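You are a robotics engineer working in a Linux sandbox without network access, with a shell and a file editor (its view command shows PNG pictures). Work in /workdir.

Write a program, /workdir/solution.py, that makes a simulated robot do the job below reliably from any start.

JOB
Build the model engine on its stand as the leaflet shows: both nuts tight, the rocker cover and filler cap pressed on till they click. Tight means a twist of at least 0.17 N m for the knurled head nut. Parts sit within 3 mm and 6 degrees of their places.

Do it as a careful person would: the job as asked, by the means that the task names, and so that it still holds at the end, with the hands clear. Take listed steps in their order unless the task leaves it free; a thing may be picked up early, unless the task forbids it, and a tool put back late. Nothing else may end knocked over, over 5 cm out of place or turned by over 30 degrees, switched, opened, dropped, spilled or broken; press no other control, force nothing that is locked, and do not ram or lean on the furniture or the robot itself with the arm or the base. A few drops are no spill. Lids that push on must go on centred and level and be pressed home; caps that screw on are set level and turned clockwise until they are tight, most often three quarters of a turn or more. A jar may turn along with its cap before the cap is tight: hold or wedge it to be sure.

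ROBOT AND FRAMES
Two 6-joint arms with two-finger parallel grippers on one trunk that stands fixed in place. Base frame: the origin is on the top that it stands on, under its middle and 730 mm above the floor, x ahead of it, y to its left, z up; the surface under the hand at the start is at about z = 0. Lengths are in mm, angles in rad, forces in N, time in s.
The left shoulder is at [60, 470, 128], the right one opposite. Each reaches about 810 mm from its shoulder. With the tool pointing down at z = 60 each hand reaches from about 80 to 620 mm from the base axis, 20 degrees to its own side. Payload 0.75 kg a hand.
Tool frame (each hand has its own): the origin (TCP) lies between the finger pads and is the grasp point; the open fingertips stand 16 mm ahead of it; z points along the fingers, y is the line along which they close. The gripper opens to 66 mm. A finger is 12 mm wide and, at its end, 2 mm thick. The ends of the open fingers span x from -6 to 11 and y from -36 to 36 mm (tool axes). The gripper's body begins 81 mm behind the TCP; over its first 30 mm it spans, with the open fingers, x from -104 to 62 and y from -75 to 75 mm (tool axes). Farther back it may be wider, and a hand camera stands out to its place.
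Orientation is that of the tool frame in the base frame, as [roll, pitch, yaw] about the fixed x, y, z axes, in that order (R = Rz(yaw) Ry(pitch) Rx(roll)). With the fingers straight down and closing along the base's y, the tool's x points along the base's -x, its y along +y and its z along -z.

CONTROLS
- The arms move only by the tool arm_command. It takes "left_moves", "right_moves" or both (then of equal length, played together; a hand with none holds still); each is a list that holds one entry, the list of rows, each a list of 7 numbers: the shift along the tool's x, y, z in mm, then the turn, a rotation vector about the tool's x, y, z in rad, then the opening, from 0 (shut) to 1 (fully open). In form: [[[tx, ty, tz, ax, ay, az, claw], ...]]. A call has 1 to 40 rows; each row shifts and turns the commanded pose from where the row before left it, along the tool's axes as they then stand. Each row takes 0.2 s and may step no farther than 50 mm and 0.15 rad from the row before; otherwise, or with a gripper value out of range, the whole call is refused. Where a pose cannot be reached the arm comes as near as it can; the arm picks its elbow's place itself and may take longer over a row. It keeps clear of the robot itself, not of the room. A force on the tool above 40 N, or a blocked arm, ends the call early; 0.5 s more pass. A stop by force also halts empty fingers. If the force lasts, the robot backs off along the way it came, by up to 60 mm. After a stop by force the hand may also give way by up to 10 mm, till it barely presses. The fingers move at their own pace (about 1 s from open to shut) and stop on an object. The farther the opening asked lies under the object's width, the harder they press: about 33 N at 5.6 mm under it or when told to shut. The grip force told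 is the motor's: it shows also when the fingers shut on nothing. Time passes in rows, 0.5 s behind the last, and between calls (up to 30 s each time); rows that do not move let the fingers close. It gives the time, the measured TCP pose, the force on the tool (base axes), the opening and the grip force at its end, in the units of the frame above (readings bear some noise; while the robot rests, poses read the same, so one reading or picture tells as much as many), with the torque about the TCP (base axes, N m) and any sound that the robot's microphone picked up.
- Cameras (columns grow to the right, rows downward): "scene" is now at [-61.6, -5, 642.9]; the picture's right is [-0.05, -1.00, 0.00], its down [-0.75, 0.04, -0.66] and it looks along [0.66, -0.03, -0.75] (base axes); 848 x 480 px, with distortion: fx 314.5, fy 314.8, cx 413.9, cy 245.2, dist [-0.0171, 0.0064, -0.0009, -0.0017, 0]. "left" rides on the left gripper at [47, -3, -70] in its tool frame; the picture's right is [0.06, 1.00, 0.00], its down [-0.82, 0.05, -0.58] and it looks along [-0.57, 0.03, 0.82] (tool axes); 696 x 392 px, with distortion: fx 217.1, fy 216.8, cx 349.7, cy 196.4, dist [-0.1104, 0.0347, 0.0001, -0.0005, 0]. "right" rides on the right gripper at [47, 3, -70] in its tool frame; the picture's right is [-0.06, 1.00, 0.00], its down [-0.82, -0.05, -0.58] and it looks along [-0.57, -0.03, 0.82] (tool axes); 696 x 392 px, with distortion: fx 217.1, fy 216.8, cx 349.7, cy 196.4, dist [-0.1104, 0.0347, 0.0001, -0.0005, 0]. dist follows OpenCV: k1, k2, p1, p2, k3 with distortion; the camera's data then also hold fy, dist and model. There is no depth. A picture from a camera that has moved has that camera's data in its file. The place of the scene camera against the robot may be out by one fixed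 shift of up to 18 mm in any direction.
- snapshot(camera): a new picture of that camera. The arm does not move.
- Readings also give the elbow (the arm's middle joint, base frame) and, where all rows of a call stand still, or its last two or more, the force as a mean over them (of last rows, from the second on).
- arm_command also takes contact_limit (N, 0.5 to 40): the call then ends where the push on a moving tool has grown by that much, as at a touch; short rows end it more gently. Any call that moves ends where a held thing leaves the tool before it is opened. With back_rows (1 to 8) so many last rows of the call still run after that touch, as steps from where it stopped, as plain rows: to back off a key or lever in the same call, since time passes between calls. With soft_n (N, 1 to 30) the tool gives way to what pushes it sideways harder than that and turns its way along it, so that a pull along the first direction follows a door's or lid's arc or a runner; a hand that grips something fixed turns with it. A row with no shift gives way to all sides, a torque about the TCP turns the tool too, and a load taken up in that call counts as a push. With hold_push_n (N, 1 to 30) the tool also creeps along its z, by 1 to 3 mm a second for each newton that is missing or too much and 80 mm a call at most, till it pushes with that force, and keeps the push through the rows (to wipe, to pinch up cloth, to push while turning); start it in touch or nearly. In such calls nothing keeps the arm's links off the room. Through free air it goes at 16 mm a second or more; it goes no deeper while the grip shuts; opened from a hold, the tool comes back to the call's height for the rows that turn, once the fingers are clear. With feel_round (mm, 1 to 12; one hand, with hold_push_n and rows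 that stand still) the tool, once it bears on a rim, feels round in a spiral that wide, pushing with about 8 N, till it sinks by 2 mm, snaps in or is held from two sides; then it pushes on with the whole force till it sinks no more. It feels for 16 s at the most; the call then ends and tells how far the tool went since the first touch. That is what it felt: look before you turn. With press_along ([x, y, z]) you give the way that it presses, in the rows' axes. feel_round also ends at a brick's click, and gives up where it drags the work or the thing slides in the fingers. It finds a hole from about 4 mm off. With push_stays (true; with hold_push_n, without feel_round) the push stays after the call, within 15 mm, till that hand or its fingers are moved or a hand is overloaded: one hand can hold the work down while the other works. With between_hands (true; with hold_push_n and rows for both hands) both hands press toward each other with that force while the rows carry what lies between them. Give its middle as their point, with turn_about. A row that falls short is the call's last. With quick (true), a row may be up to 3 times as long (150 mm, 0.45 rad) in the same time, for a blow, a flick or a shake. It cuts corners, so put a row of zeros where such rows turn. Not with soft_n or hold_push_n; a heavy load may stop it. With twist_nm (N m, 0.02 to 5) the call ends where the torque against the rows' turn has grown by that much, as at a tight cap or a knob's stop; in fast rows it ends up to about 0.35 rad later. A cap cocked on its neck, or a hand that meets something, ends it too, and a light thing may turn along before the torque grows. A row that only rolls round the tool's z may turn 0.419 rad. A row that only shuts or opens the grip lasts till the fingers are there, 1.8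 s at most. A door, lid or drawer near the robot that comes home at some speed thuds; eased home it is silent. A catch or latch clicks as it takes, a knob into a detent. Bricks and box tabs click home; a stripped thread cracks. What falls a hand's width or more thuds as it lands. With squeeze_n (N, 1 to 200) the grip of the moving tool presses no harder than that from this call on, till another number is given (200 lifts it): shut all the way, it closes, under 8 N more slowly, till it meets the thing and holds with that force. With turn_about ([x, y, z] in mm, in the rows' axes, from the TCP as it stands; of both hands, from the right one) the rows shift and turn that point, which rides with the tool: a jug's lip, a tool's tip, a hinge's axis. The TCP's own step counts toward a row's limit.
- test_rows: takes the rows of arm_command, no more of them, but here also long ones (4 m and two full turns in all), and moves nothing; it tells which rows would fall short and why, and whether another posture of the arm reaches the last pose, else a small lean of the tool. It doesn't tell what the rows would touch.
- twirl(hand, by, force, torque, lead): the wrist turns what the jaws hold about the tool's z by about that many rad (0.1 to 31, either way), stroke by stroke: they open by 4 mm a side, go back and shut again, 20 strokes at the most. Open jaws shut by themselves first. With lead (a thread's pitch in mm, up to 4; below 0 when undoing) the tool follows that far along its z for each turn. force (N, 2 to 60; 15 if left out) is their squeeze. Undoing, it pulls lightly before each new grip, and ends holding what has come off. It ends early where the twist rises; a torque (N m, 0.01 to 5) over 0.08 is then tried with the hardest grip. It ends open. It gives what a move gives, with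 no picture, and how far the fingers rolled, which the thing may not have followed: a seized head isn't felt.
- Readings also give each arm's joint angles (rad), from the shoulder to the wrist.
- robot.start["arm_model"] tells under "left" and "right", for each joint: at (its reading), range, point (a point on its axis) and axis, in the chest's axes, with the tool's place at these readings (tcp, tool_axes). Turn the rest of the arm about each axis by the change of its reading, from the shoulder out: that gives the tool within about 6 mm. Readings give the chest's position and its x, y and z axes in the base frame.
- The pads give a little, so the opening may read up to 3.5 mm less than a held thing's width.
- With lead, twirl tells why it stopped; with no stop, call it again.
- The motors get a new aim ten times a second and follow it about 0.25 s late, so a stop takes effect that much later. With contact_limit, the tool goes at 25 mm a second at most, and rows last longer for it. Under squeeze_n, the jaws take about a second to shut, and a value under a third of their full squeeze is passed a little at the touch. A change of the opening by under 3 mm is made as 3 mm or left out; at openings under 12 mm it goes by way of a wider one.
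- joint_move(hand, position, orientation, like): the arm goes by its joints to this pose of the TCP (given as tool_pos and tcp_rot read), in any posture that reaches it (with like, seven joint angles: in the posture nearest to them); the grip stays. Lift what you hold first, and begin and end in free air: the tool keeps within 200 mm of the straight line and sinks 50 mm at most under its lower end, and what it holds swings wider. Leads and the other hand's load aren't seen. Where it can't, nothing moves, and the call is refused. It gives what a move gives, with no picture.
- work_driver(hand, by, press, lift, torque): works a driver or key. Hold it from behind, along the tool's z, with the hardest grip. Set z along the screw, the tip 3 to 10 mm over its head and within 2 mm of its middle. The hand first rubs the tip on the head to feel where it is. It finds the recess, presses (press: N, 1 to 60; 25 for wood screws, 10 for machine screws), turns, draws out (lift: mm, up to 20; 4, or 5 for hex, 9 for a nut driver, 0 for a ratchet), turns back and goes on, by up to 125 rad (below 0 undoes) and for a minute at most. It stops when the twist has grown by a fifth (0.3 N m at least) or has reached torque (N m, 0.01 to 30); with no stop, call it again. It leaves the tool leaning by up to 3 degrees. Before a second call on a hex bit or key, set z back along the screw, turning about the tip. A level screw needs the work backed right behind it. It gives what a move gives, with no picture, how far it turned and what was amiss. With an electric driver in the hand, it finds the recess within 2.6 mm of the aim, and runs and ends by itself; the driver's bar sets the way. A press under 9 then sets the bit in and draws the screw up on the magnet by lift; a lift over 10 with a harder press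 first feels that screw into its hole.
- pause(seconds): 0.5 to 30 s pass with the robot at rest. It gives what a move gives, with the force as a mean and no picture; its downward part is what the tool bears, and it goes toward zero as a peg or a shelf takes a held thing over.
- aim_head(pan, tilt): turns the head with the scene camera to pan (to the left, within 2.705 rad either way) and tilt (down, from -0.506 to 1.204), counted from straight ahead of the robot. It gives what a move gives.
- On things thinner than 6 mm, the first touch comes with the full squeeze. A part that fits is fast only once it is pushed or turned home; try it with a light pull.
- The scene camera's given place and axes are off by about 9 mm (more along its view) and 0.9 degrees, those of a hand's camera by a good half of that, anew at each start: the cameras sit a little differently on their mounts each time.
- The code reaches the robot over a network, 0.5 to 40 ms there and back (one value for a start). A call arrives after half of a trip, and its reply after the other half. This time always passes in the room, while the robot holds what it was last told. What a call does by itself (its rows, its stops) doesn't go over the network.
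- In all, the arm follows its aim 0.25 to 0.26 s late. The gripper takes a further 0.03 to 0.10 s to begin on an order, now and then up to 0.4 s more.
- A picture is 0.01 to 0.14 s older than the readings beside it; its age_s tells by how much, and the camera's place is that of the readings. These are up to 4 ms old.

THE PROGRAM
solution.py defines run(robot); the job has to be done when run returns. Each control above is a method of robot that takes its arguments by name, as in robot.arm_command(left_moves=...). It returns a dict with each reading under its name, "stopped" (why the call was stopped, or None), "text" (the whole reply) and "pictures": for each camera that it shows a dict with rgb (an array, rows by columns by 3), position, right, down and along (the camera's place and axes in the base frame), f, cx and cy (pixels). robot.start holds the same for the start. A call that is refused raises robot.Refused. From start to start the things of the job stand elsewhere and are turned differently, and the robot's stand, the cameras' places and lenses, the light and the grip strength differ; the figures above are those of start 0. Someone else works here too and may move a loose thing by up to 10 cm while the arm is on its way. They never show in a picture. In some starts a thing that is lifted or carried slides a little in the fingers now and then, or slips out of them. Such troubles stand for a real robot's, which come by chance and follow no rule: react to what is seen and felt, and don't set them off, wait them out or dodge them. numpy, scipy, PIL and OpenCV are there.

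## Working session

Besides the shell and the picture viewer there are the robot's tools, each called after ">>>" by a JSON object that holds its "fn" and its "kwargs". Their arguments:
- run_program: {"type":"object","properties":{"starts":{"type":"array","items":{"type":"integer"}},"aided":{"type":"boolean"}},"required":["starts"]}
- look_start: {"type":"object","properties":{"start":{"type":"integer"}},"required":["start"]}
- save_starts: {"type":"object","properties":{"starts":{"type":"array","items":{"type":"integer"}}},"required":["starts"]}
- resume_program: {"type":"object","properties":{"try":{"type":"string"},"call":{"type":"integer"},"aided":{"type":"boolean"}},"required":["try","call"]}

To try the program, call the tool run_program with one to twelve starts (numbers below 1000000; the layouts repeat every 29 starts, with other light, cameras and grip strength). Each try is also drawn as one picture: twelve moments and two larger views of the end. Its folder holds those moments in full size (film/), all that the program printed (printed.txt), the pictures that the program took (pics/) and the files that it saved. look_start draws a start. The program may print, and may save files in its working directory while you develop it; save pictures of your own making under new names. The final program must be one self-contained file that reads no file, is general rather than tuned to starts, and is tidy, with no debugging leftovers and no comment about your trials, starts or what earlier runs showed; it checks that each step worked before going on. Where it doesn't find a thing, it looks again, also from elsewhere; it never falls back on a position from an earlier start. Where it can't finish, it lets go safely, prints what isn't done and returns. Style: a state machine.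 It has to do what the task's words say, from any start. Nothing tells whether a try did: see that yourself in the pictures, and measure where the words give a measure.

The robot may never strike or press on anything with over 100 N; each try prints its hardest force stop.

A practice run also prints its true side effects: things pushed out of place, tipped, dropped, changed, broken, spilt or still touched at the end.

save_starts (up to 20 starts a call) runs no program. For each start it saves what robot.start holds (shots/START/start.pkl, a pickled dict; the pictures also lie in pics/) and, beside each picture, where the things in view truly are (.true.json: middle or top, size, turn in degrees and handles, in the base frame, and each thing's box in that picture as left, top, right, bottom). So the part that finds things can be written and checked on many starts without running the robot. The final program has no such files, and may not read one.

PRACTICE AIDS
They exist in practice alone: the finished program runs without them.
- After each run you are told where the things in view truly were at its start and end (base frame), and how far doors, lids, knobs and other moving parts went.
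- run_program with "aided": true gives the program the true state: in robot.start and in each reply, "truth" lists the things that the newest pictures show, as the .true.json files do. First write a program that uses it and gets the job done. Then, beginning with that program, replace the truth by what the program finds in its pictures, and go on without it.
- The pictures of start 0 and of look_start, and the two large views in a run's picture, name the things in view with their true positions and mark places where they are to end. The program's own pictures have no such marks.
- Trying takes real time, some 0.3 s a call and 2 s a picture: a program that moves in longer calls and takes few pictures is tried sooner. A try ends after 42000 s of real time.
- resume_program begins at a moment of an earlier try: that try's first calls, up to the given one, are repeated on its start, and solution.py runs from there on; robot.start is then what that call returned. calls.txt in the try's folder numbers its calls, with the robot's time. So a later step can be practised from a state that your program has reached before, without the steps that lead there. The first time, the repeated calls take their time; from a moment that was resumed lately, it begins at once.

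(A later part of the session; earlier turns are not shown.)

```bash
cd /workdir; cat src/k_scout.py src/j_plan.py
```

```text
from j_plan import *
# ----------------------------------------------------------------------------
# Looking about: the survey, the arms' calibration, and the search for parts
# ----------------------------------------------------------------------------


@dataclass(eq=False)
class Lead:
    """Something unexplained, and from where it was seen."""
    strength: float
    place: np.ndarray
    eye: np.ndarray


class Scout:
    def __init__(self, world):
        self.world, self.leads, self.blanks = world, [], []
        self.unseen = np.ones(CELLS.shape[:2], np.float32)

    def missing(self, large=False):
        parts = [part for part in [self.world.stand] + self.world.parts if not part.found]
        return list(dict.fromkeys(part.kind for part in parts if not large or part.kind.ways != ROUND))

    def adopt(self, view, sighting):
        world = self.world
        part = next(part for part in [world.stand] + world.parts if part.kind is sighting.kind and not part.found)
        sigma = sighting.sigma
        if np.ptp(world.floor_at(apply(sighting.world, 1.2 * part.kind.shape.corners))):
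            sigma = np.hypot(sigma, spread(3 if part.kind.ways == ROUND else 1.5, (1.2, 1.2, 0)))
        if enter(view, part, sighting.world, sigma):
            into = inverse(part.world)
            self.leads = [lead for lead in self.leads if not part.kind.shape.hides(
                apply(into, [lead.place + 15 * unit(lead.place - lead.eye)]), apply(into, lead.eye), 6)[0]]
        return part

    def survey(self, pan):
        """Finds the board, the leaflet and the large parts with the scene camera."""
        world = self.world
        world.robot.aim_head(pan=pan, tilt=1.0)
        data = world.robot.snapshot(camera='scene')['pictures']['scene']
        world.scene.put(GROUND, camera_pose(data), spread((9, 9, 11), 0.85))
        view = View(world, world.scene, data)
        if not (view.track(world.board) if world.board.found else find_board(view)):
            return
        world.leaflet.put(world.board, pose((178, 0, 0)), spread((10, 25, 1), (0.1, 1, 1.5)))
        for part in world.present() + [world.leaflet]:
            if part.kind.ways != ROUND:
                view.track(part)
        for kind in sorted(self.missing(True), key=lambda kind: -kind.size):
            finder, sightings = Finder(view), []
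            for _, place in finder.spots(np.clip(0.7 * kind.size, 28, 50))[:14]:
                sightings += finder.sight([kind], place)
                if any(sighting.merit > 0.75 for sighting in sightings):
                    break
            best = max(sightings, key=lambda sighting: sighting.merit, default=None)
            if best and best.merit > 0.42:
                self.adopt(view, best)

    def calibrate(self, arm):
        """Learns an arm's errors by looking at known parts in several postures; tells in how many it saw them."""
        world, shoulder, seen = self.world, arm.linkage.shoulder, 0
        near = min((part for part in world.present() if part.name in ('stand', 'block', 'head')),
                   key=lambda part: length(part.middle - shoulder))
        for part, turn, lean, height in ((near, -70, 0, 150), (near, 60, 0, 135), (world.stand, 100, 25, 190),
                                         (world.stand, 0, 20, 190), (world.stand, -100, 25, 190)):
            out = unit((part.middle - shoulder) * (1, 1, 0))
            axes = rot(bearing(out) * Z) @ rot(-lean * DEG * Y) @ rot(turn * DEG * Z) @ DOWN
            place = part.middle * (1, 1, 0) + height * (Z - 0.7 * np.tan(lean * DEG) * out)
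            fly(world, arm, lifted(arm, pose(place, axes)))
            seen += any(fit.good for fit in world.look(arm, (part, SHIFTED)).fits.values())
            if not turn:
                world.check_mount(arm, world.robot.snapshot(camera=arm.side)['pictures'][arm.side])
        return seen

    def note(self, finder):
        """Keeps what a picture leaves unexplained, and what it shows to be bare."""
        self.unseen *= 1 - finder.bare() * (0.6 if finder.view.camera is self.world.scene else 0.9)
        for strength, place in finder.spots(20):
            if all(length(place - old) > 18 for old in self.blanks + [lead.place for lead in self.leads]):
                self.leads.append(Lead(strength, place, finder.eye[:3, 3]))

    def search(self, most):
        """Inspects so many places at most, till no part is missing."""
        park(self.world)
        self.leads, self.blanks = [], []
        self.unseen[:] = 1
        self.note(Finder(self.world.look(None, (self.world.board, None))))
        for _ in range(most):
            if self.missing():
                self.inspect(self.next_place())

    def next_place(self):
        """The nearest clear lead; failing that, the place that has been seen least."""
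        world = self.world
        clear = [lead for lead in self.leads if lead.strength > 0.2]
        if clear:
            return max(clear, key=lambda lead: lead.place[1] + 300 * min(lead.strength, 0.35)).place
        cells = apply(world.board.world, CELLS)
        beyond = np.maximum((np.abs(CELLS[..., :2]) - BOARD_HALF).max(2), 0)
        chance = self.unseen * (Relief(world).clearance(cells) > 8) * np.exp(-(beyond / 70) ** 2)
        chance = cv2.GaussianBlur(chance, (0, 0), 12 / CELL)
        faint = max(self.leads, key=lambda lead: lead.strength, default=None)
        if faint and faint.strength > 0.25 * chance.max():
            return faint.place
        return cells[np.unravel_index(chance.argmax(), chance.shape)]

    def inspect(self, place):
        """Looks at a place, from several sides where in doubt, and adopts the missing part that is there."""
        world, finders, guesses, best = self.world, [], [], None
        self.leads = [lead for lead in self.leads if length(lead.place - place) > 10]
        self.unseen[length(apply(world.board.world, CELLS) - place) < 20] *= 0.3
        crowded = any(length(lead.place - place) < 90 and lead.strength > 0.2 for lead in self.leads)
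        tallest = max(kind.height for kind in self.missing())
        for least, margin in ((0.55, 0.12), (0.36, 0.06), (0.33, 0)):
            lowest = 55 if best and best.kind.height < 40 and not crowded else max(85, tallest + 25)
            view = visit(world, place, (world.board, None), lowest=lowest, unlike=[old.eye[:3, 3] for old in finders])
            if not view:
                break
            finder = Finder(view)
            finders.append(finder)
            spots = [spot for _, spot in finder.spots(20) if length(spot - place) < 25]
            guesses += ranked(finder.sight(self.missing(), spots[0] if spots else place))[:5]
            guesses = ranked([agreed(finders, guess) for guess in guesses]) if finders[1:] else guesses
            if not guesses or (guesses[0].merit < 0.3 and not spots):
                break
            best = guesses[0]
            rivals = [guess.merit for guess in guesses if length(guess.middle - best.middle) < 15
                      and (guess.kind is not best.kind or guess.world[:3, 2] @ best.world[:3, 2] < 0.85)]
            print('   sight', [(g.kind.name, round(tilt_of(g.world) / DEG), round(float(g.merit), 2)) for g in guesses[:4]])  # DEBUG
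            if best.merit >= max(least, max(rivals, default=0) + margin) and (best.sigma is LEVEL or finders[1:]):
                if self.adopt(view, best).found:
                    return self.note(Finder(view))
        self.blanks.append(place)
        for finder in finders[:1]:
            self.note(finder)


def agreed(finders, guess):
    """A sighting as several pictures rate it together."""
    verdicts = [finder.judge(guess, 3) for finder in finders]
    return replace(verdicts[-1], merit=np.mean([verdict.merit for verdict in verdicts]),
                   span=sum(verdict.span for verdict in verdicts))
from i_finding import *
# ----------------------------------------------------------------------------
# Room for the hand, and ways through the air
# ----------------------------------------------------------------------------

PALM_POINTS = PALM.filling(14)
PARKED = {'left': pose((270, 380, 230), DOWN), 'right': pose((300, -400, 230), DOWN)}


@cache
def hand_points(width):
    return np.vstack([finger_points(width, -1, 3), finger_points(width, 1, 3), PALM_POINTS])


class Relief:
    """The height of everything on the table, in cells of 1 mm, widened by several margins."""

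    CORNER, CELLS = np.array([-100.0, -700.0]), (850, 1400)
    MARGINS = (1, 3, 7, 14)
    CLUTTER, MAST = lattice((250, 400), (-700, 700), [150]), 40 * ring(12) + 700 * Z

    def __init__(self, world, without=None):
        board = [lattice(*np.outer(BOARD_HALF, (-1, 1)), [BOARD_TOP]), self.CLUTTER] + FIXTURES.pieces()
        pieces = [apply(world.board.world, corners) for corners in board] + ROBOT.pieces() + [self.MAST]
        pieces += [apply(part.world, corners) for part in {world.stand, world.leaflet, *world.present()} - {without}
                   for corners in part.kind.shape.pieces()]
        heights = np.zeros(self.CELLS, np.int16)
        for corners in sorted(pieces, key=lambda corners: corners[:, 2].max()):
            hull = cv2.convexHull((corners[:, 1::-1] - self.CORNER[::-1]).round().astype(np.int32))
            cv2.fillConvexPoly(heights, hull, round(corners[:, 2].max()))
        self.maps = [cv2.dilate(heights, cv2.getStructuringElement(cv2.MORPH_ELLIPSE, (2 * m + 1,) * 2))
                     for m in self.MARGINS]

    def cells(self, points):
        cells = np.clip((points[..., :2] - self.CORNER + 0.5).astype(int), 0, np.array(self.CELLS) - 1)
        return cells[..., 0], cells[..., 1]

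    def room(self, points, shyness=1.0):
        """The widest margin that the points keep; shyness is the share of it that they need below them too."""
        cells = self.cells(points)
        for margin, heights in zip(self.MARGINS[::-1], self.maps[::-1]):
            if (points[..., 2] - shyness * margin > heights[cells] - 0.6).all():
                return margin
        return 0

    def clearance(self, points):
        """How far points lie from the nearest thing that stands on the board or the table."""
        return cv2.distanceTransform((self.maps[0] <= BOARD_TOP).astype(np.uint8), cv2.DIST_L2, 5)[self.cells(points)]


def awkwardness(arm, relief, tool, rise, points):
    """A cost for working at a pose and coming to it from above; infinite where that can't be done."""
    if tool[2, 2] > -0.6 or abs(tool[2, 1]) > 0.35:
        return np.inf
    strain = arm.strain(pose(rise * Z) @ tool)
    if strain > 1:
        return np.inf
    strain = max(strain, arm.strain(tool))
    room = relief.room(apply(tool, points) + 3 * Z, np.clip((TIP - points[:, 2] - 8) / 40, 0, 1))
    if strain > 1 or not room:
        return np.inf
    return 2 * strain ** 2 + 3 / room + 0.1 * abs(arm.tool.motors_for(tool)[5]) + 3 * abs(tool[2, 1])


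def lifted(arm, tool, height=0):
    """The pose raised to a height, and drawn in towards the shoulder as far as it takes to reach it."""
    tool = pose(max(height - tool[2, 3], 0) * Z) @ tool
    wrist = apply(tool, -arm.linkage.links[2] * Z) - arm.linkage.shoulder
    beyond = length(wrist[:2]) - np.sqrt(max((arm.WRIST_REACH - 0.5) ** 2 - wrist[2] ** 2, 0))
    return pose(-max(beyond, 0) * unit(wrist * (1, 1, 0))) @ tool


def air_way(arm, relief, goal, points):
    """Motor angles that go up as far as needed, across and down to the goal."""
    here, best = arm.tool.world, None
    lowest = min(here[2, 3], goal[2, 3], 300)
    if length((goal - here)[:2, 3]) > 40:
        lowest = max(lowest, 80 - (points @ here[2, :3]).min())
    for height in np.arange(lowest, 330, 25):
        up, over = lifted(arm, here, height), lifted(arm, goal, height)
        shares = np.linspace(0, 1, 6)
        rise = [arm.tool.motors_for(blend(here, up, s)) for s in shares]
        fall = [arm.tool.motors_for(blend(over, goal, s)) for s in shares]
        way = np.vstack([rise[:-1], np.linspace(rise[-1], fall[0], 50), fall[1:]])
        tools = np.array([arm.tool.world_at(q) for q in way])
        rooms = [relief.room(apply(tool, points)) for tool in tools[5:-5]]
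        cost = np.mean(1 / (np.array(rooms) + 0.01)) + height / 5000
        if best is None or cost < best[0]:
            best = cost, way, tools
        if min(rooms) == relief.MARGINS[-1]:
            break
    _, way, tools = best
    steps = np.array([twist_of(inverse(a) @ b) for a, b in zip(tools, tools[1:])])
    rows = np.r_[0, np.cumsum(np.maximum(length(steps[:, :3]) / 40, length(steps[:, 3:]) / 0.13) + 1e-6)]
    ticks = np.arange(int(rows[-1]) + 3)
    ticks = np.cumsum(np.minimum(np.minimum(ticks + 1, ticks[::-1] + 0.4), 2.4))
    return np.array([np.interp(ticks / ticks[-1] * rows[-1], rows, q) for q in way.T]).T


def fly(world, arm, goal):
    """Takes a hand, with what it holds, through the air to a pose."""
    held = next((part for part in world.present() if part.parent is arm.tool), None)
    points = hand_points(round(max(arm.width, arm.opening)))
    if held:
        points = np.vstack([points, apply(held.local, held.kind.shape.filling(10))])
    arm.follow(air_way(arm, Relief(world, held), goal, points), 1)


def park(world, but=None):
    for arm in world.arms:
        if arm is not but and length((arm.tool.world - PARKED[arm.side])[:3, 3]) > 45:
            fly(world, arm, PARKED[arm.side])


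def viewpoint(world, place, lowest=85, unlike=(), subject=None):
    """An arm and a pose from which its camera sees a place from close by, and not from where it was seen before."""
    options, relief = [], Relief(world)
    screens = [(part.kind.shape, inverse(part.world)) for part in world.present()
               if part is not subject and length(part.middle - place) < 160]
    around = place + 12 * ring(6)
    for arm in world.arms:
        for turn, lean, height in lattice((0, -50, 50, -100, 100, -140, 140), (0, 20, 35), lowest + np.r_[0, 30, 80]):
            axes = rot(bearing(place - arm.linkage.shoulder) * Z) @ rot(-lean * DEG * Y) @ rot(turn * DEG * Z) @ DOWN
            tool = lifted(arm, pose(place + height * Z - axes @ (-0.15 * height, 0, height) * (1, 1, 0), axes))
            eye = (tool @ arm.camera.local)[:3, 3]
            cost = awkwardness(arm, relief, tool, 0, hand_points(WIDEST) + 15 * Z) + length(eye - place) / 50
            cost += lean / 60 + length((tool - arm.tool.world)[:3, 3]) / 700 + abs(turn) / 300
            cost += sum(3 * shape.hides(apply(into, around), apply(into, eye), 0).mean() for shape, into in screens)
            cost += sum(5 * max(0.7 - length(unit(eye - place) - unit(old - place)), 0) for old in unlike)
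            options.append((cost, arm, tool))
    cost, arm, tool = min(options, key=lambda option: option[0])
    return (arm, tool) if cost < np.inf else (None, None)


def visit(world, place, *focus, **how):
    """Looks at a place with a hand's camera; gives nothing where none can get there."""
    arm, tool = viewpoint(world, place, **how)
    if arm:
        park(world, arm)
        arm.opening = WIDEST
        fly(world, arm, tool)
        return world.look(arm, *focus)


# ----------------------------------------------------------------------------
# Planning how to take a part and where to put it
# ----------------------------------------------------------------------------


@dataclass(eq=False)
class Grasp:
    tool: np.ndarray    # the tool's pose in the part's frame
    cost: float


def grasps_of(kind, leans):
    """The hand leans about the line of closing; beyond 30 degrees it takes a part by the very tips."""
    grasps = []
    for lean in np.multiply(leans, DEG):
        depth = (kind.pinch - kind.lowest - 5 * abs(np.sin(lean))) / np.cos(lean) if abs(lean) < 31 * DEG else 5.0
        tool = pose(kind.pinch * Z, DOWN @ rot(lean * Y)) @ pose((-2.5, 0, depth - TIP))
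        grasps.append(Grasp(tool, 3 * abs(lean)))
    return grasps


def opening_for(kind):
    return min(kind.width + (10 if kind.name == 'head' else 14), WIDEST)


@dataclass
class Move:
    """A part's way from one pose to another in one grip."""
    cost: float = np.inf
    arm: Arm = None
    grasp: Grasp = None
    start: np.ndarray = None
    goal: np.ndarray = None
    mounts: bool = False


def cheapest(moves):
    return min(moves, key=lambda move: move.cost, default=Move())


class Planner:
    def __init__(self, world, part, seat):
        self.world, self.part, self.kind, self.seat = world, part, part.kind, seat
        self.relief = Relief(world, part)
        self.grasps = grasps_of(part.kind, (0, 10, -10, 20, -20, 30, -30) + (40, -40) * (part.kind.ways == 2))

    def easiest(self, arm, grasp, choices, opening, rise):
        """Of some poses of the part, each with a cost of its own, the easiest in a grasp."""
        best = np.inf, None
        for cost, place in choices:
            if cost + 0.25 < best[0]:
                cost += awkwardness(arm, self.relief, place @ grasp.tool, rise, hand_points(opening))
                best = (cost, place) if cost < best[0] else best
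        return best

    def takings(self, start, grasps):
        """The ways to pick the part up from a pose."""
        if self.kind.ways == ROUND and abs(start[2, 2]) < 0.99:
            start = start @ spin(bearing(start[2]))
        choices = [(0, start @ turn) for turn in self.kind.alike]
        for arm, grasp in product(self.world.arms, grasps):
            cost, place = self.easiest(arm, grasp, choices, opening_for(self.kind), 40)
            if cost < np.inf:
                yield Move(cost, arm, grasp, place)

    @cached_property
    def mountings(self):
        kind = self.kind
        choices = [(0, self.seat @ pose(kind.rest * Z) @ turn) for turn in kind.alike]
        return {(arm, grasp): self.easiest(arm, grasp, choices, kind.width + 7, kind.depth - kind.rest + 13)
                for arm, grasp in product(self.world.arms, self.grasps)}

    def direct(self, start):
        moves = []
        for move in self.takings(start, self.grasps):
            cost, goal = self.mountings[move.arm, move.grasp]
            moves.append(replace(move, cost=move.cost + cost + move.grasp.cost, goal=goal, mounts=True))
        return cheapest(moves)

    def free_places(self):
        places = apply(self.world.board.world, BOARD_GRID)
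        to_edge = (BOARD_HALF - np.abs(BOARD_GRID[:, :2])).min(1)
        room, chosen = np.minimum(self.relief.clearance(places), to_edge + 10) - self.kind.size, []
        while len(chosen) < 8 and room.max() > 28:
            chosen.append(places[room.argmax()])
            room[length(places - chosen[-1]) < 75] = 0
        return chosen

    def resting(self, place, tilt):
        """The part's poses at a place, with a tilt, for all headings."""
        axes = rot(tilt * Y)
        tilted = pose(-(self.kind.shape.corners @ axes.T)[:, 2].min() * Z - axes[0, 2] * self.kind.pinch * X, axes)
        return [pose(place) @ spin(heading * DEG) @ tilted for heading in range(0, 360, 15)]

    def set_down(self, takings, choices):
        choices, best = sorted(choices, key=lambda choice: choice[0]), Move()
        for move in takings:
            if move.cost < best.cost:
                cost, goal = self.easiest(move.arm, move.grasp, choices, opening_for(self.kind), 40)
                if goal is not None:
                    cost += sum(4 * (1 + (end @ move.grasp.tool)[2, 2]) for end in (move.start, goal))
                    best = cheapest([best, replace(move, cost=move.cost + cost, goal=goal)])
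        return best

    def detour(self):
        """A move that stands the part up where it can be mounted from, or else lays it where it can be stood up."""
        kind, places = self.kind, self.free_places()
        round_grasps = grasps_of(kind, np.arange(-180, 180, 7.5))
        takings = list(self.takings(self.part.world, round_grasps if kind.ways == ROUND else self.grasps))
        foot = length(kind.shape.corners[kind.shape.corners[:, 2] < 1, :2]).min()
        slack = min(0.35 * np.arctan2(foot, kind.height / 2), 15 * DEG)
        upright = []
        for place in places:
            onward = self.direct(pose(place) @ spin(bearing(self.seat[:3, 0]))).cost
            for share in (0, 0.5, -0.5, 1, -1) if kind.ways == ROUND else [0]:
                upright += [(onward + 1.5 * abs(share) + length(place - self.part.middle) / 600, goal)
                            for goal in self.resting(place, share * slack)]
        move = self.set_down(takings, upright)
        if move.cost < 9 or kind.ways != ROUND:
            return move
        halfway = grasps_of(kind, (45, -45))
        lying = [(2 * cheapest(self.takings(goal, halfway)).cost, goal) for place in places
                 for goal in self.resting(place, 90 * DEG)]
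        laid = self.set_down(takings, lying + [(cost, goal @ spin(np.pi)) for cost, goal in lying])
        return cheapest([move, replace(laid, cost=laid.cost + 6)])

    def next_move(self):
        if tilt_of(self.part.world) < 7 * DEG:
            move = self.direct(self.part.world)
            if move.cost < 6 or self.kind.name in ('gasket', 'radiator'):
                return move
            return cheapest([move, self.detour()])
        return self.detour()


FINGERTIP = np.array([2.5, WIDEST / 2 + 2, TIP])


def piston_push(world, mouth):
    """An arm, its axes and the fingertip with which it can go down a bore."""
    relief, options = Relief(world), []
    for arm, side, lean, heading in product(world.arms, (-1, 1), (0, 12, -12), range(0, 360, 15)):
        tip, axes = FINGERTIP * (1, side, 1), mouth[:3, :3] @ rot(heading * DEG * Z) @ DOWN @ rot(lean * DEG * Y)
        tool = pose(mouth[:3, 3] - axes @ tip, axes)
        travel = twist_of(inverse(arm.tool.world) @ tool)
        cost = awkwardness(arm, relief, tool, 30, hand_points(WIDEST)) + abs(lean) / 10
        options.append((cost + length(travel[:3]) / 400 + length(travel[3:]) / 8, arm, axes, tip))
    cost, arm, axes, tip = min(options, key=lambda option: option[0])
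    return arm if cost < np.inf else None, axes, tip


def over_nut(seat, roll):
    """The tool's pose for turning a nut, with the fingertips about as high as the valve gear."""
    return seat @ pose((6 + TIP) * Z) @ spin(roll) @ pose(NIL, DOWN)


def outward(arm, seat):
    return bearing(seat[:3, 3] - arm.linkage.shoulder) - bearing(seat[:3, 0])


def turning_strain(arm, seat):
    return arm.strain(pose(10 * Z) @ over_nut(seat, outward(arm, seat)))


def stand_move(world):
    """A small shift of the stand, where the large parts and the nuts could not be reached on it otherwise."""
    stand, needs = world.stand, []
    for part in world.present():
        if part.kind.host == 'stand' and part.kind.ways != ROUND:
            planner = Planner(world, part, None)
            over = pose(part.kind.seats[0]) @ pose((part.kind.depth + 15) * Z)
            needs.append([(move.arm, over @ turn @ move.grasp.tool) for turn in part.kind.alike
                          for move in planner.takings(part.world, planner.grasps)])

    def strain(place):
        strains = [min(arm.strain(place @ tool) for arm, tool in need) for need in needs if need]
        return max(strains + [min(turning_strain(arm, place @ pose((x, 0, HEAD_TOP))) for arm in world.arms)
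                              for x in STUDS])

    now = strain(stand.world)
    if now < 0.8:
        return Move()
    planner, choices, bulk = Planner(world, stand, None), [], STAND.shape.filling(10)
    feet = STAND.shape.corners[:8] * 0.9
    for shift, turn in product(np.vstack([r * ring(16) for r in (20, 30, 42, 60, 80)]), (0, 12, -12, 22, -22)):
        goal = pose(stand.world[:3, 3] + shift, rot(turn * DEG * Z) @ stand.world[:3, :3])
        room = min(planner.relief.room(apply(blend(stand.world, goal, share), bulk) + 6 * Z, 0) for share in (0.5, 1))
        if room >= 7 and (after := strain(goal)) < min(now - 0.1, 0.9):
            over_edge = (world.floor_at(apply(goal, feet)) != world.floor_at(apply(stand.world, feet))).any()
            choices.append((4 * after ** 2 + length(shift) / 40 + abs(turn) / 25 + 7 / room + 3 * over_edge
                            + 4 * (length(shift) > 45), goal))
    planner.relief = Relief(world)
    takings = list(planner.takings(stand.world, planner.grasps))
    planner.relief = Relief(world, stand)
    return planner.set_down(takings, choices)
```

```bash
cd /workdir; cat src/g_arm.py src/h_world.py src/a_geometry.py src/d_linkage.py; cat dev/x_job.py dev/harness.py
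```

```text
from f_picture import *
# ----------------------------------------------------------------------------
# One arm: moving it in spite of friction, and what it feels
# ----------------------------------------------------------------------------


def camera_pose(data):
    axes = Rotation.from_matrix(np.array([data['right'], data['down'], data['along']]).T).as_matrix()
    return pose(data['position'], axes)


class Stopped(Exception):
    """A move ended early, or did not get where it should."""


class Arm:
    STIFFNESS = np.array([70, 250, 215, 80, 75, 12]) * 1e3
    BAND, BAND_PER_LEVER = np.array([3, 4, 7, 3, 1.5, 4.5]) / 1e3, np.array([0, 6, 0, 0, 0, 0]) / 1e3
    DROOP_PER_LEVER = np.array([0, -11, -11, 0, 0, 0]) / 1e3
    LEAST_RUN = np.array([8, 0, 0, 12, 12, 16]) / 1e3
    WRIST_REACH, ELBOW_ASIDE, TOUCH = 601.0, 545.0, 6.0

    def __init__(self, robot, side, belief):
        start = robot.start
        self.robot, self.side = robot, side
        self.linkage = Linkage(start['arm_model'][side], np.array(start['chest position']))
        self.tool = TrueTool(belief, self.linkage)
        self.heard = ''
        self.read(start)
        self.mount = inverse(self.reading) @ camera_pose(start['pictures'][side])
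        self.camera = Frame(belief, self.tool, self.mount, spread((3, 3, 7), 0.35))
        self.aim, self.aim_known = self.motors, False
        self.bias = np.zeros(6)
        self.opening, self.calibrated = WIDEST, False

    def read(self, reply):
        self.reply = reply
        self.stands_at(pose(reply[self.side + '_tool_pos'],
                            Rotation.from_euler('xyz', reply[self.side + '_tcp_rot']).as_matrix()))
        self.width = reply[self.side + '_width']
        self.force, self.moment = (np.array(reply[self.side + name]) for name in ('_wrist_force', '_moment'))
        self.heard += str(reply.get('heard') or '')

    def stands_at(self, reading):
        self.reading, self.motors = reading, self.linkage.angles(reading)
        self.tool.moved_to(self.motors)

    def strain(self, world):
        """How near a pose lies to the arm's limits: 0 when easy, over 1 when out of reach."""
        q = self.tool.motors_for(world)
        stretch = length(apply(world, -self.linkage.links[2] * Z) - self.linkage.shoulder)
        elbow = self.linkage.shoulder[1] + self.linkage.links[0] * np.sin(q[1]) * np.sin(q[0])
        room = ((self.WRIST_REACH - stretch) / 25, (self.ELBOW_ASIDE + elbow) / 30, (2.75 - q[2]) / 0.3,
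                (2.0 - abs(q[3])) / 0.5, (2.15 - q[4]) / 0.05, (q[4] - 0.2) / 0.3, (2.95 - abs(q[5])) / 0.4)
        return max(0.0, 1 - min(room))

    def friction(self, q):
        """The middle and half the width of the band in which the aim may lead a joint without moving it."""
        levers = self.linkage.levers(q)
        return self.bias + self.DROOP_PER_LEVER * levers, self.BAND + self.BAND_PER_LEVER * np.abs(levers)

    def take_aim(self, aim):
        """Sets the aim outright, after a control that has moved it by itself."""
        tool = self.linkage.tool(aim)
        try:
            self.read(self.robot.joint_move(hand=self.side, position=tool[:3, 3].tolist(),
                                            orientation=Rotation.from_matrix(tool[:3, :3]).as_euler('xyz').tolist()))
            self.aim, self.aim_known = aim, not self.reply['stopped']
        except self.robot.Refused:
            self.aim_known = False
        if not self.aim_known:
            self.aim = self.motors

    @property
    def claw(self):
        return float(np.clip(self.opening / WIDEST, 0, 1))

    def play(self, rows, **how):
        """Runs rows, and tells why they were stopped."""
        for first in range(0, len(rows), 40):
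            self.read(self.robot.arm_command(**{self.side + '_moves': [rows[first:first + 40]]}, **how))
            if self.reply['stopped']:
                self.aim, self.aim_known = self.motors, False
                break
        return self.reply['stopped']

    def rows_to(self, aims):
        rows = []
        for aim in aims:
            a, b = self.linkage.tool(self.aim), self.linkage.tool(aim)
            step = twist_of(inverse(a) @ b)
            count = int(max(length(step[:3]) / 48, length(step[3:]) / 0.145)) + 1
            way = [blend(a, b, i / count) for i in range(count + 1)]
            rows += [twist_of(inverse(c) @ d).tolist() + [self.claw] for c, d in zip(way, way[1:])]
            self.aim = aim
        return rows

    def send(self, aims, still=0):
        if self.play(self.rows_to(aims + aims[-1:] * still)):
            raise Stopped(self.reply['stopped'])

    def aims_for(self, way):
        """Aims that lead each joint along a way of motor angles by as much as its friction takes."""
        if not self.aim_known:
            self.take_aim(self.motors + self.friction(self.motors)[0])
        lead, last, aims = 0, self.motors, []
        for q in way:
            middle, band = self.friction(q)
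            lead, last = np.clip(lead + (q - last) / 0.0015, -1, 1), q
            aims.append(q + middle + lead * band)
        return aims

    def follow(self, way, still=0):
        """Moves through free air, and learns from where the joints come to rest."""
        before = way[-2] if len(way) > 1 else self.motors
        self.send(self.aims_for(way), still)
        if length(self.linkage.tool(way[-1])[:3, 3] - self.reading[:3, 3]) > 30:
            self.aim, self.aim_known = self.motors, False
            raise Stopped('the arm fell short')
        if self.force[2] > self.TOUCH:
            return
        middle, band = self.friction(self.motors)
        lead = self.aim - self.motors - middle
        moved = np.abs(way[-1] - before) > 0.002
        self.bias += np.where(moved, 0.6 * (lead - band * np.sign(way[-1] - before)), lead - np.clip(lead, -band, band))
        self.bias = np.clip(self.bias, -0.025, 0.025)

    def straight_way(self, goal, stride):
        here = self.tool.world
        step = twist_of(inverse(here) @ goal)
        count = int(max(length(step[:3]) / stride, length(step[3:]) / 0.1) * 1.5) + 1
        return [self.tool.motors_for(blend(here, goal, s))
                for s in np.sin(np.linspace(0, np.pi / 2, count + 1)[1:]) ** 2]

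    def go(self, goal, stride=25.0, still=0):
        self.follow(self.straight_way(goal, stride), still)

    def come_down(self, goal):
        """Comes to a pose afresh from above, each joint from the same side, as friction allows no small step."""
        q = self.tool.motors_for(goal)
        away = self.tool.motors_for(pose(11 * Z) @ goal) - q
        away += np.where(away < -0.004, -1, 1) * np.maximum(self.LEAST_RUN - np.abs(away), 0)
        self.follow([q + share * away for share in (1, 1, 1, 0.65, 0.3, 0)])

    def push(self, goal, force=NIL, point=NIL):
        """Goes towards a pose as far as it can, with so much more lead as a force at a point of the tool takes."""
        force = self.tool.world[:3, :3].T @ force
        lead = self.linkage.jacobian(self.motors).T @ np.r_[force, cross(point, force)] / self.STIFFNESS
        self.send([aim + lead for aim in self.aims_for(self.straight_way(goal, 6))], 1)

    def jaws(self, opening, squeeze=200):
        """Lets the arm go slack, and then moves the fingers."""
        rows = self.rows_to(self.aims_for([self.motors]))
        self.opening = opening
        if self.play(rows + [[0.0] * 6 + [self.claw]], squeeze_n=squeeze):
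            raise Stopped(self.reply['stopped'])

    def roll(self, angle, pace=0.41, **how):
        """Turns the hand about its own axis to an angle of the last joint, and tells why it was stopped."""
        self.aims_for([])
        by = float(angle - self.aim[5])
        count = int(abs(by) / pace) + 1
        self.aim = np.r_[self.aim[:5], angle]
        return self.play([[0.0] * 5 + [by / count, self.claw]] * count, **how)
from g_arm import *
# ----------------------------------------------------------------------------
# The world: where the parts are believed to be, kept up to date by looking
# ----------------------------------------------------------------------------


NUDGED, SHIFTED = spread((3, 3, 0.3), (0.2, 0.2, 2)), spread((30, 30, 0.5), (0.3, 0.3, 10))


class Part(Frame):
    def __init__(self, belief, kind):
        super().__init__(belief)
        self.kind, self.name = kind, kind.name
        self.found = self.mounted = False
        self.oversize = Oversize(belief, 0.25 / np.ptp(kind.shape.rows[:, :3], axis=0).max())

    def seen_from(self, camera):
        """The pose at which its shape should show, and its twist for a change of each state."""
        relative, slope = self.belief.between(camera, self)
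        nearer = inverse(relative)[:3, 3] - self.kind.height / 2 * Z
        slope[:3, self.oversize.slots] += nearer[:, None]
        return relative @ pose(self.oversize.share * nearer), slope

    @property
    def shape(self):
        return self.mounted and self.kind.sunk or self.kind.shape_at(self.world)

    @property
    def middle(self):
        return apply(self.world, self.kind.height / 2 * Z)

    @property
    def held(self):
        return isinstance(self.parent, TrueTool)


class View:
    """A picture with the camera that took it."""

    def __init__(self, world, camera, data):
        self.world, self.camera, self.picture = world, camera, Picture(data)
        self.fits = {}
        into = inverse(camera.world)
        for arm in world.arms:
            tool = into @ arm.tool.world
            pieces = [apply(tool, finger_points(arm.width, side)) for side in (-1, 1)]
            if arm.camera is not camera:
                pieces += [apply(tool, corners) for corners in PALM.pieces()]
                joints = apply(into, arm.linkage.chain(arm.motors)[1])
                pieces += [(joints[i:i + 2, None] + lattice(*[(-28, 28)] * 3)).reshape(-1, 3) for i in (1, 2)]
            for corners in pieces:
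                self.picture.paint(self.picture.blocked, corners, 4)

    def others(self, part):
        into = inverse(self.camera.world)
        open_host = part.parent if part and part.kind.sunk else None
        return [(other.shape, into @ other.world, 1.0) for other in self.world.present()
                if other not in (part, open_host)]

    def match(self, part, leeway=None):
        """Fits a part where it is believed to be, with more leeway if it may have moved."""
        relative, slope = part.seen_from(self.camera)
        doubt = slope @ part.belief.cover @ slope.T + (0 if leeway is None else np.diag(leeway ** 2))
        fit = self.fits[part] = best_fit(self.picture, part.shape, relative, doubt, self.others(part))
        return fit

    def shows(self, part):
        return part in self.fits and self.fits[part].good

    def track(self, part, leeway=None, need=0.4):
        """Takes in where a part shows, and tells whether it did."""
        fit, moved = self.match(part), False
        if leeway is not None and fit.count >= Fit.FEWEST and (fit.share < 0.7 or fit.surprise > 4):
            loose = self.match(part, leeway)
            if loose.share > (1.0 if fit.surprise > 4.5 else 1.15) * fit.share:
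                fit, moved = loose, True
        self.fits[part] = fit
        fit.good = bool(fit.share > need + 0.1 * (fit.surprise > 4.5))
        if not fit.good:
            return False
        belief = self.world.belief
        if moved:
            part.loosen(leeway)
        if fit.surprise > 4.5:
            belief.cover[part.slots, part.slots] += np.outer(fit.shift, fit.shift) / 4
            self.camera.loosen(spread(0.05, 0.03))
            self.camera.parent.relax()
        belief.update(part.seen_from(self.camera)[1], fit.weight, fit.pull)
        return True


class World:
    def __init__(self, robot):
        self.robot, self.belief = robot, Belief()
        self.arms = [Arm(robot, side, self.belief) for side in ('left', 'right')]
        self.scene, self.whites = Frame(self.belief), {}
        self.board, self.leaflet, self.stand = (Part(self.belief, kind) for kind in (BOARD, LEAFLET, STAND))
        self.parts = [Part(self.belief, kind) for kind in KINDS for _ in kind.seats]
        for arm in self.arms:
            self.check_mount(arm, robot.start['pictures'][arm.side])

    def present(self):
        return [part for part in [self.stand] + self.parts if part.found or part.mounted]

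    def named(self, name):
        return next(part for part in [self.stand] + self.parts if part.name == name)

    def check_mount(self, arm, data):
        """Learns how a hand camera really sits from where its own fingers show."""
        relative, slope = self.belief.between(arm.camera, arm.tool)
        fit = best_fit(Picture(data), fingers_shape(arm.width), relative, slope @ self.belief.cover @ slope.T, ())
        if fit.share > 0.6:
            self.belief.update(slope, fit.weight, fit.pull)
        return fit.share > 0.6

    def view(self, arm=None):
        name = arm.side if arm else 'scene'
        data = self.robot.snapshot(camera=name)['pictures'][name]
        if arm:
            arm.stands_at(camera_pose(data) @ inverse(arm.mount))
        return View(self, arm.camera if arm else self.scene, data)

    def look(self, arm, *focus):
        """Takes a picture, and takes in the parts in focus, each with its leeway, and then the large ones nearby."""
        view = self.view(arm)
        for part, leeway in focus:
            view.track(part, leeway)
        for part in self.present():
            near = arm is None or length(part.middle - view.camera.world[:3, 3]) < 300
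            if near and part.kind.ways != ROUND and not part.held and part not in view.fits:
                view.track(part, None, 0.5)
        return view

    def floor_at(self, place):
        return BOARD_TOP * (np.abs(apply(inverse(self.board.world), place)[..., :2]) < BOARD_HALF).all(-1)

    def edge_near(self, place):
        """The way out over the board's nearest edge, and how far beyond it a place lies."""
        local = apply(inverse(self.board.world), place)[:2]
        beyond = np.abs(local) - BOARD_HALF
        return self.board.world[:3, beyond.argmax()] * np.sign(local[beyond.argmax()]), beyond.max()
from dataclasses import dataclass, replace
from functools import cache, cached_property
from itertools import product

import cv2
import numpy as np
from scipy.spatial.transform import Rotation

# ----------------------------------------------------------------------------
# Poses: 4 x 4 matrices, in mm
# ----------------------------------------------------------------------------

DEG = np.pi / 180
X, Y, Z = np.eye(3)
NIL = np.zeros(3)
DOWN = np.diag([-1.0, 1.0, -1.0])


def rot(vector):
    return cv2.Rodrigues(np.array(vector, float))[0]


def rotvec(matrix):
    return Rotation.from_matrix(matrix).as_rotvec()


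def pose(place=NIL, axes=np.eye(3)):
    m = np.eye(4)
    m[:3, :3], m[:3, 3] = axes, place
    return m


def inverse(m):
    return pose(-m[:3, :3].T @ m[:3, 3], m[:3, :3].T)


def apply(m, points):
    return np.asarray(points, float) @ m[:3, :3].T + m[:3, 3]


def nudge(twist):
    """The pose for a shift and a rotation vector."""
    return pose(twist[:3], rot(twist[3:]))


def twist_of(m):
    return np.r_[m[:3, 3], rotvec(m[:3, :3])]


def adjoint(m):
    """Carries a small twist from the inner frame of a pose to its outer frame."""
    a = np.zeros((6, 6))
    a[:3, :3] = a[3:, 3:] = m[:3, :3]
    a[:3, 3:] = cross(m[:3, 3], m[:3, :3].T).T
    return a


def cross(a, b):
    return a[..., [1, 2, 0]] * b[..., [2, 0, 1]] - a[..., [2, 0, 1]] * b[..., [1, 2, 0]]


def length(v):
    return np.sqrt(np.einsum('...i,...i', v, v))


def unit(v):
    return v / (length(v)[..., None] + 1e-12)


def wrap(angle):
    return (angle + np.pi) % (2 * np.pi) - np.pi


def bearing(v):
    return np.arctan2(v[1], v[0])


def swing(a, b):
    """The shortest rotation vector that takes direction a to direction b."""
    axis = cross(a, b)
    return unit(axis) * np.arctan2(length(axis), np.dot(a, b))


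def lattice(*levels):
    return np.stack(np.meshgrid(*levels, indexing='ij'), -1).reshape(-1, len(levels))


def ring(count):
    angles = np.arange(count) * 2 * np.pi / count
    return np.c_[np.cos(angles), np.sin(angles), np.zeros(count)]


def spin(angle):
    return pose(NIL, rot(angle * Z))


def blend(a, b, share):
    """The pose that far along the straight way from a to b."""
    return a @ nudge(share * twist_of(inverse(a) @ b))


def tilt_of(m):
    return np.arccos(np.clip(m[2, 2], -1, 1))
from c_kit import *
# ----------------------------------------------------------------------------
# Arm kinematics
# ----------------------------------------------------------------------------

FLANGE = rot(-90 * DEG * Y) @ DOWN


class Linkage:
    """Waist, shoulder, elbow and a roll-pitch-roll wrist; all angles are zero with the arm straight up."""

    def __init__(self, model, chest):
        points = np.array(model['point']) + chest
        self.shoulder = points[1]
        self.links = length(np.diff([points[1], points[3], points[5], model['tcp'] + chest], axis=0))

    def chain(self, q):
        """The tool's pose, and a point on each joint's axis with that axis."""
        waist = rot(q[0] * Z)
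        fore = waist @ rot((q[1] + q[2] - np.pi / 2) * Y)
        rolled = fore @ rot(q[3] * X)
        hand = rolled @ rot(q[4] * Y) @ rot(q[5] * X)
        elbow = self.shoulder + self.links[0] * waist @ (np.sin(q[1]), 0, np.cos(q[1]))
        wrist = elbow + self.links[1] * fore[:, 0]
        tool = pose(wrist + self.links[2] * hand[:, 0], hand @ FLANGE)
        return (tool, np.array([self.shoulder, self.shoulder, elbow, wrist, wrist, wrist]),
                np.array([Z, waist[:, 1], waist[:, 1], fore[:, 0], rolled[:, 1], hand[:, 0]]))

    def tool(self, q):
        return self.chain(q)[0]

    def jacobian(self, q):
        """The tool's twist in its own frame for a turn of each joint."""
        tool, points, axes = self.chain(q)
        return np.hstack([cross(axes, tool[:3, 3] - points) @ tool[:3, :3], axes @ tool[:3, :3]]).T

    def levers(self, q):
        """The hand's lever for gravity about each joint, in units of the forearm's length."""
        tool, points, axes = self.chain(q)
        return (cross(apply(tool, -110 * Z) - points, -Z) * axes).sum(1) / self.links[1]

    def angles(self, tool):
        """The joint angles for a pose; the elbow is straight where it is out of reach."""
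        upper, fore, hand = self.links
        wrist = apply(tool, -hand * Z) - self.shoulder
        elbow = np.arccos(np.clip((wrist @ wrist - upper ** 2 - fore ** 2) / (2 * upper * fore), -1, 1))
        shoulder = (np.arctan2(length(wrist[:2]), wrist[2])
                    - np.arctan2(fore * np.sin(elbow), upper + fore * np.cos(elbow)))
        m = (rot(bearing(wrist) * Z) @ rot((shoulder + elbow - np.pi / 2) * Y)).T @ tool[:3, :3] @ FLANGE.T
        return np.array([bearing(wrist), shoulder, elbow, np.arctan2(m[1, 0], -m[2, 0]),
                         np.arccos(np.clip(m[0, 0], -1, 1)), np.arctan2(m[0, 1], m[0, 2])])
from harness import *
from m_job import *
import harness,m_job
from mech import tname,tpose
def truth(p):
    r=REC[0];c=p.middle;ts=[t for t in r.truth if tname(t['name'])==p.name]
    me=f"me {apply(p.world,(-8*(p.name=='stand'),3.5*(p.name=='head'),p.kind.height/2))} z{p.world[2,3]:.1f} y{bearing(p.world[:3,0])/DEG:.1f} T{tilt_of(p.world)/DEG:.1f}"
    if not ts: return me
    t=min(ts,key=lambda t:length(t['centre']-c));return me+f" | true {t['centre']} {t['foot_top_z']} y{t['yaw']} T{t['tilt']}"
_look=World.look
def look(s,arm,*focus):
    v=_look(s,arm,*focus);print(f'  [{REC[0].n}] look {arm.side[0] if arm else "s"}',fits(v));return v
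World.look=look
_adopt=Scout.adopt
def adopt(s,v,b):
    p=_adopt(s,v,b);print(f'  ADOPT {p.name} {b.merit:.2f}',p.found,truth(p));return p
Scout.adopt=adopt
_insp=Scout.inspect
def inspect(s,place): print('  inspect',place);return _insp(s,place)
Scout.inspect=inspect
STOP=[None]
def wrapped(name):
    f=getattr(Job,name)
    def g(s):
        r=REC[0];h=s.handling
        if r.calls and r.calls[-1][1] in('snapshot','arm_command','pause'): checkpoint((s,name))
        print(f'== [{r.n}] t={r.clock:.0f} real={time.time()-r.t0:.0f} {name.upper()}',s.steps[0][0].name if s.steps else '',truth(h.part) if h else '')
        if name=='pick': m=h.move;print(f'   move {h.part.name} {m.arm.side} cost {m.cost:.1f} mounts {m.mounts} lean {[round(180-tilt_of(e@m.grasp.tool)/DEG) for e in (m.start,m.goal)]} goal {m.goal[:3,3]} T{tilt_of(m.goal)/DEG:.0f}')
        if STOP[0] and STOP[0](s,name): print('STOPPED BY TEST');return None
        return f(s)
    g.__name__=name;setattr(Job,name,g)
for n in 'survey calibrate search choose pick drag set_down insert push screw tighten check recover finish review'.split():
    if hasattr(Job,n): wrapped(n)
def relink(job):
    K={k.name:k for k in KINDS+[STAND,BOARD,LEAFLET]};w=job.world
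    for p in w.parts+[w.stand,w.board,w.leaflet]: p.kind=K[p.name]
    for m in w.belief.members:
        if isinstance(getattr(m,'parent',None),Ground): m.parent=GROUND
    al=[(k,s) for k in KINDS for s in k.seats];job.steps=al[len(al)-len(job.steps):]
    if job.handling: job.handling.kind=job.handling.part.kind
    fresh=Job.__new__(Job)
    for k,v in getattr(Job,'DEV_DEFAULTS',{}).items(): job.__dict__.setdefault(k,v)
def body(robot,obj):
    job,name=obj or (Job(robot),'survey')
    if obj: relink(job)
    job.run(getattr(job,name))
    print('LEFT',[k.name for k,_ in job.steps],job.trouble,file=sys.__stdout__)
import sys,pickle,time,os,traceback,glob
import numpy as np
sys.path[:0]=['/workdir/src']
import h_world as hw
np.set_printoptions(suppress=True,linewidth=220,precision=1)
class Rec:
    def __init__(s,robot,n=0):
        s._r=robot;s.Refused=robot.Refused;s.n=n;s.calls=[];s.views=[];s.truth=robot.start.get('truth') or [];s.start={k:v for k,v in robot.start.items() if k!='truth'};s.clock=robot.start.get('clock',0);s.t0=time.time()
    def __getattr__(s,name):
        if name.startswith('_'): raise AttributeError(name)
        def f(**k):
            s.n+=1;t0=time.time()
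            try: r=dict(getattr(s._r,name)(**k))
            except s.Refused as e: print(f'  [{s.n}] REFUSED',name,e);raise
            t=r.pop('truth',None)
            if t and name=='snapshot': s.truth=t
            s.clock=r.get('clock',s.clock);s.calls.append((s.n,name,k,{a:b for a,b in r.items() if a!='pictures'},t,time.time()-t0))
            extra={a:b for a,b in r.items() if not a.startswith(('left','right','chest','head','clock','text','pictures','stopped','stops so','taken'))}
            if r.get('stopped') or extra: print(f'  [{s.n}] {name}',r.get('stopped'),extra)
            return r
        return f
    def __reduce__(s): return (current,())
REC=[None]
def current(): return REC[0]
_vi=hw.View.__init__
def vi(self,world,camera,data):
    _vi(self,world,camera,data);r=REC[0]
    if r is not None:
        flush();r.last=(r.n,'scene' if camera is world.scene else [a.side for a in world.arms if a.camera is camera][0],self)
def flush():
    r=REC[0];l=r.__dict__.pop('last',None)
    if l: r.views.append((l[0],l[1],[(p.name,f.outline.pixels.astype('f4'),getattr(f,'hits',None),f.share,f.surprise,f.relative,getattr(f,'good',None)) for p,f in l[2].fits.items() if f.count>=14],l[2].camera.world))
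hw.View.__init__=vi
def fits(v): return ' '.join(f'{p.name[-6:]}:{f.count},{f.share:.2f},{f.surprise:.1f}'+('' if getattr(f,'good',1) else '!') for p,f in v.fits.items() if f.count>=14)
def checkpoint(obj): os.makedirs('ck',exist_ok=True);pickle.dump(obj,open(f'ck/{REC[0].n}.pkl','wb'))
def main(robot,body,resume=None):
    sys.stdout=open('log.txt','w',buffering=1);r=REC[0]=Rec(robot,resume[1] if resume else 0)
    try: body(r,pickle.load(open(f'/workdir/runs/{resume[0]}/ck/{resume[1]}.pkl','rb')) if resume else None)
    except Exception: traceback.print_exc(file=sys.stdout);print('CRASH',file=sys.__stdout__)
    flush();pickle.dump((r.calls,r.views),open('rec.pkl','wb'));print('END',r.n,r.clock,round(time.time()-r.t0),round(time.process_time()))
```

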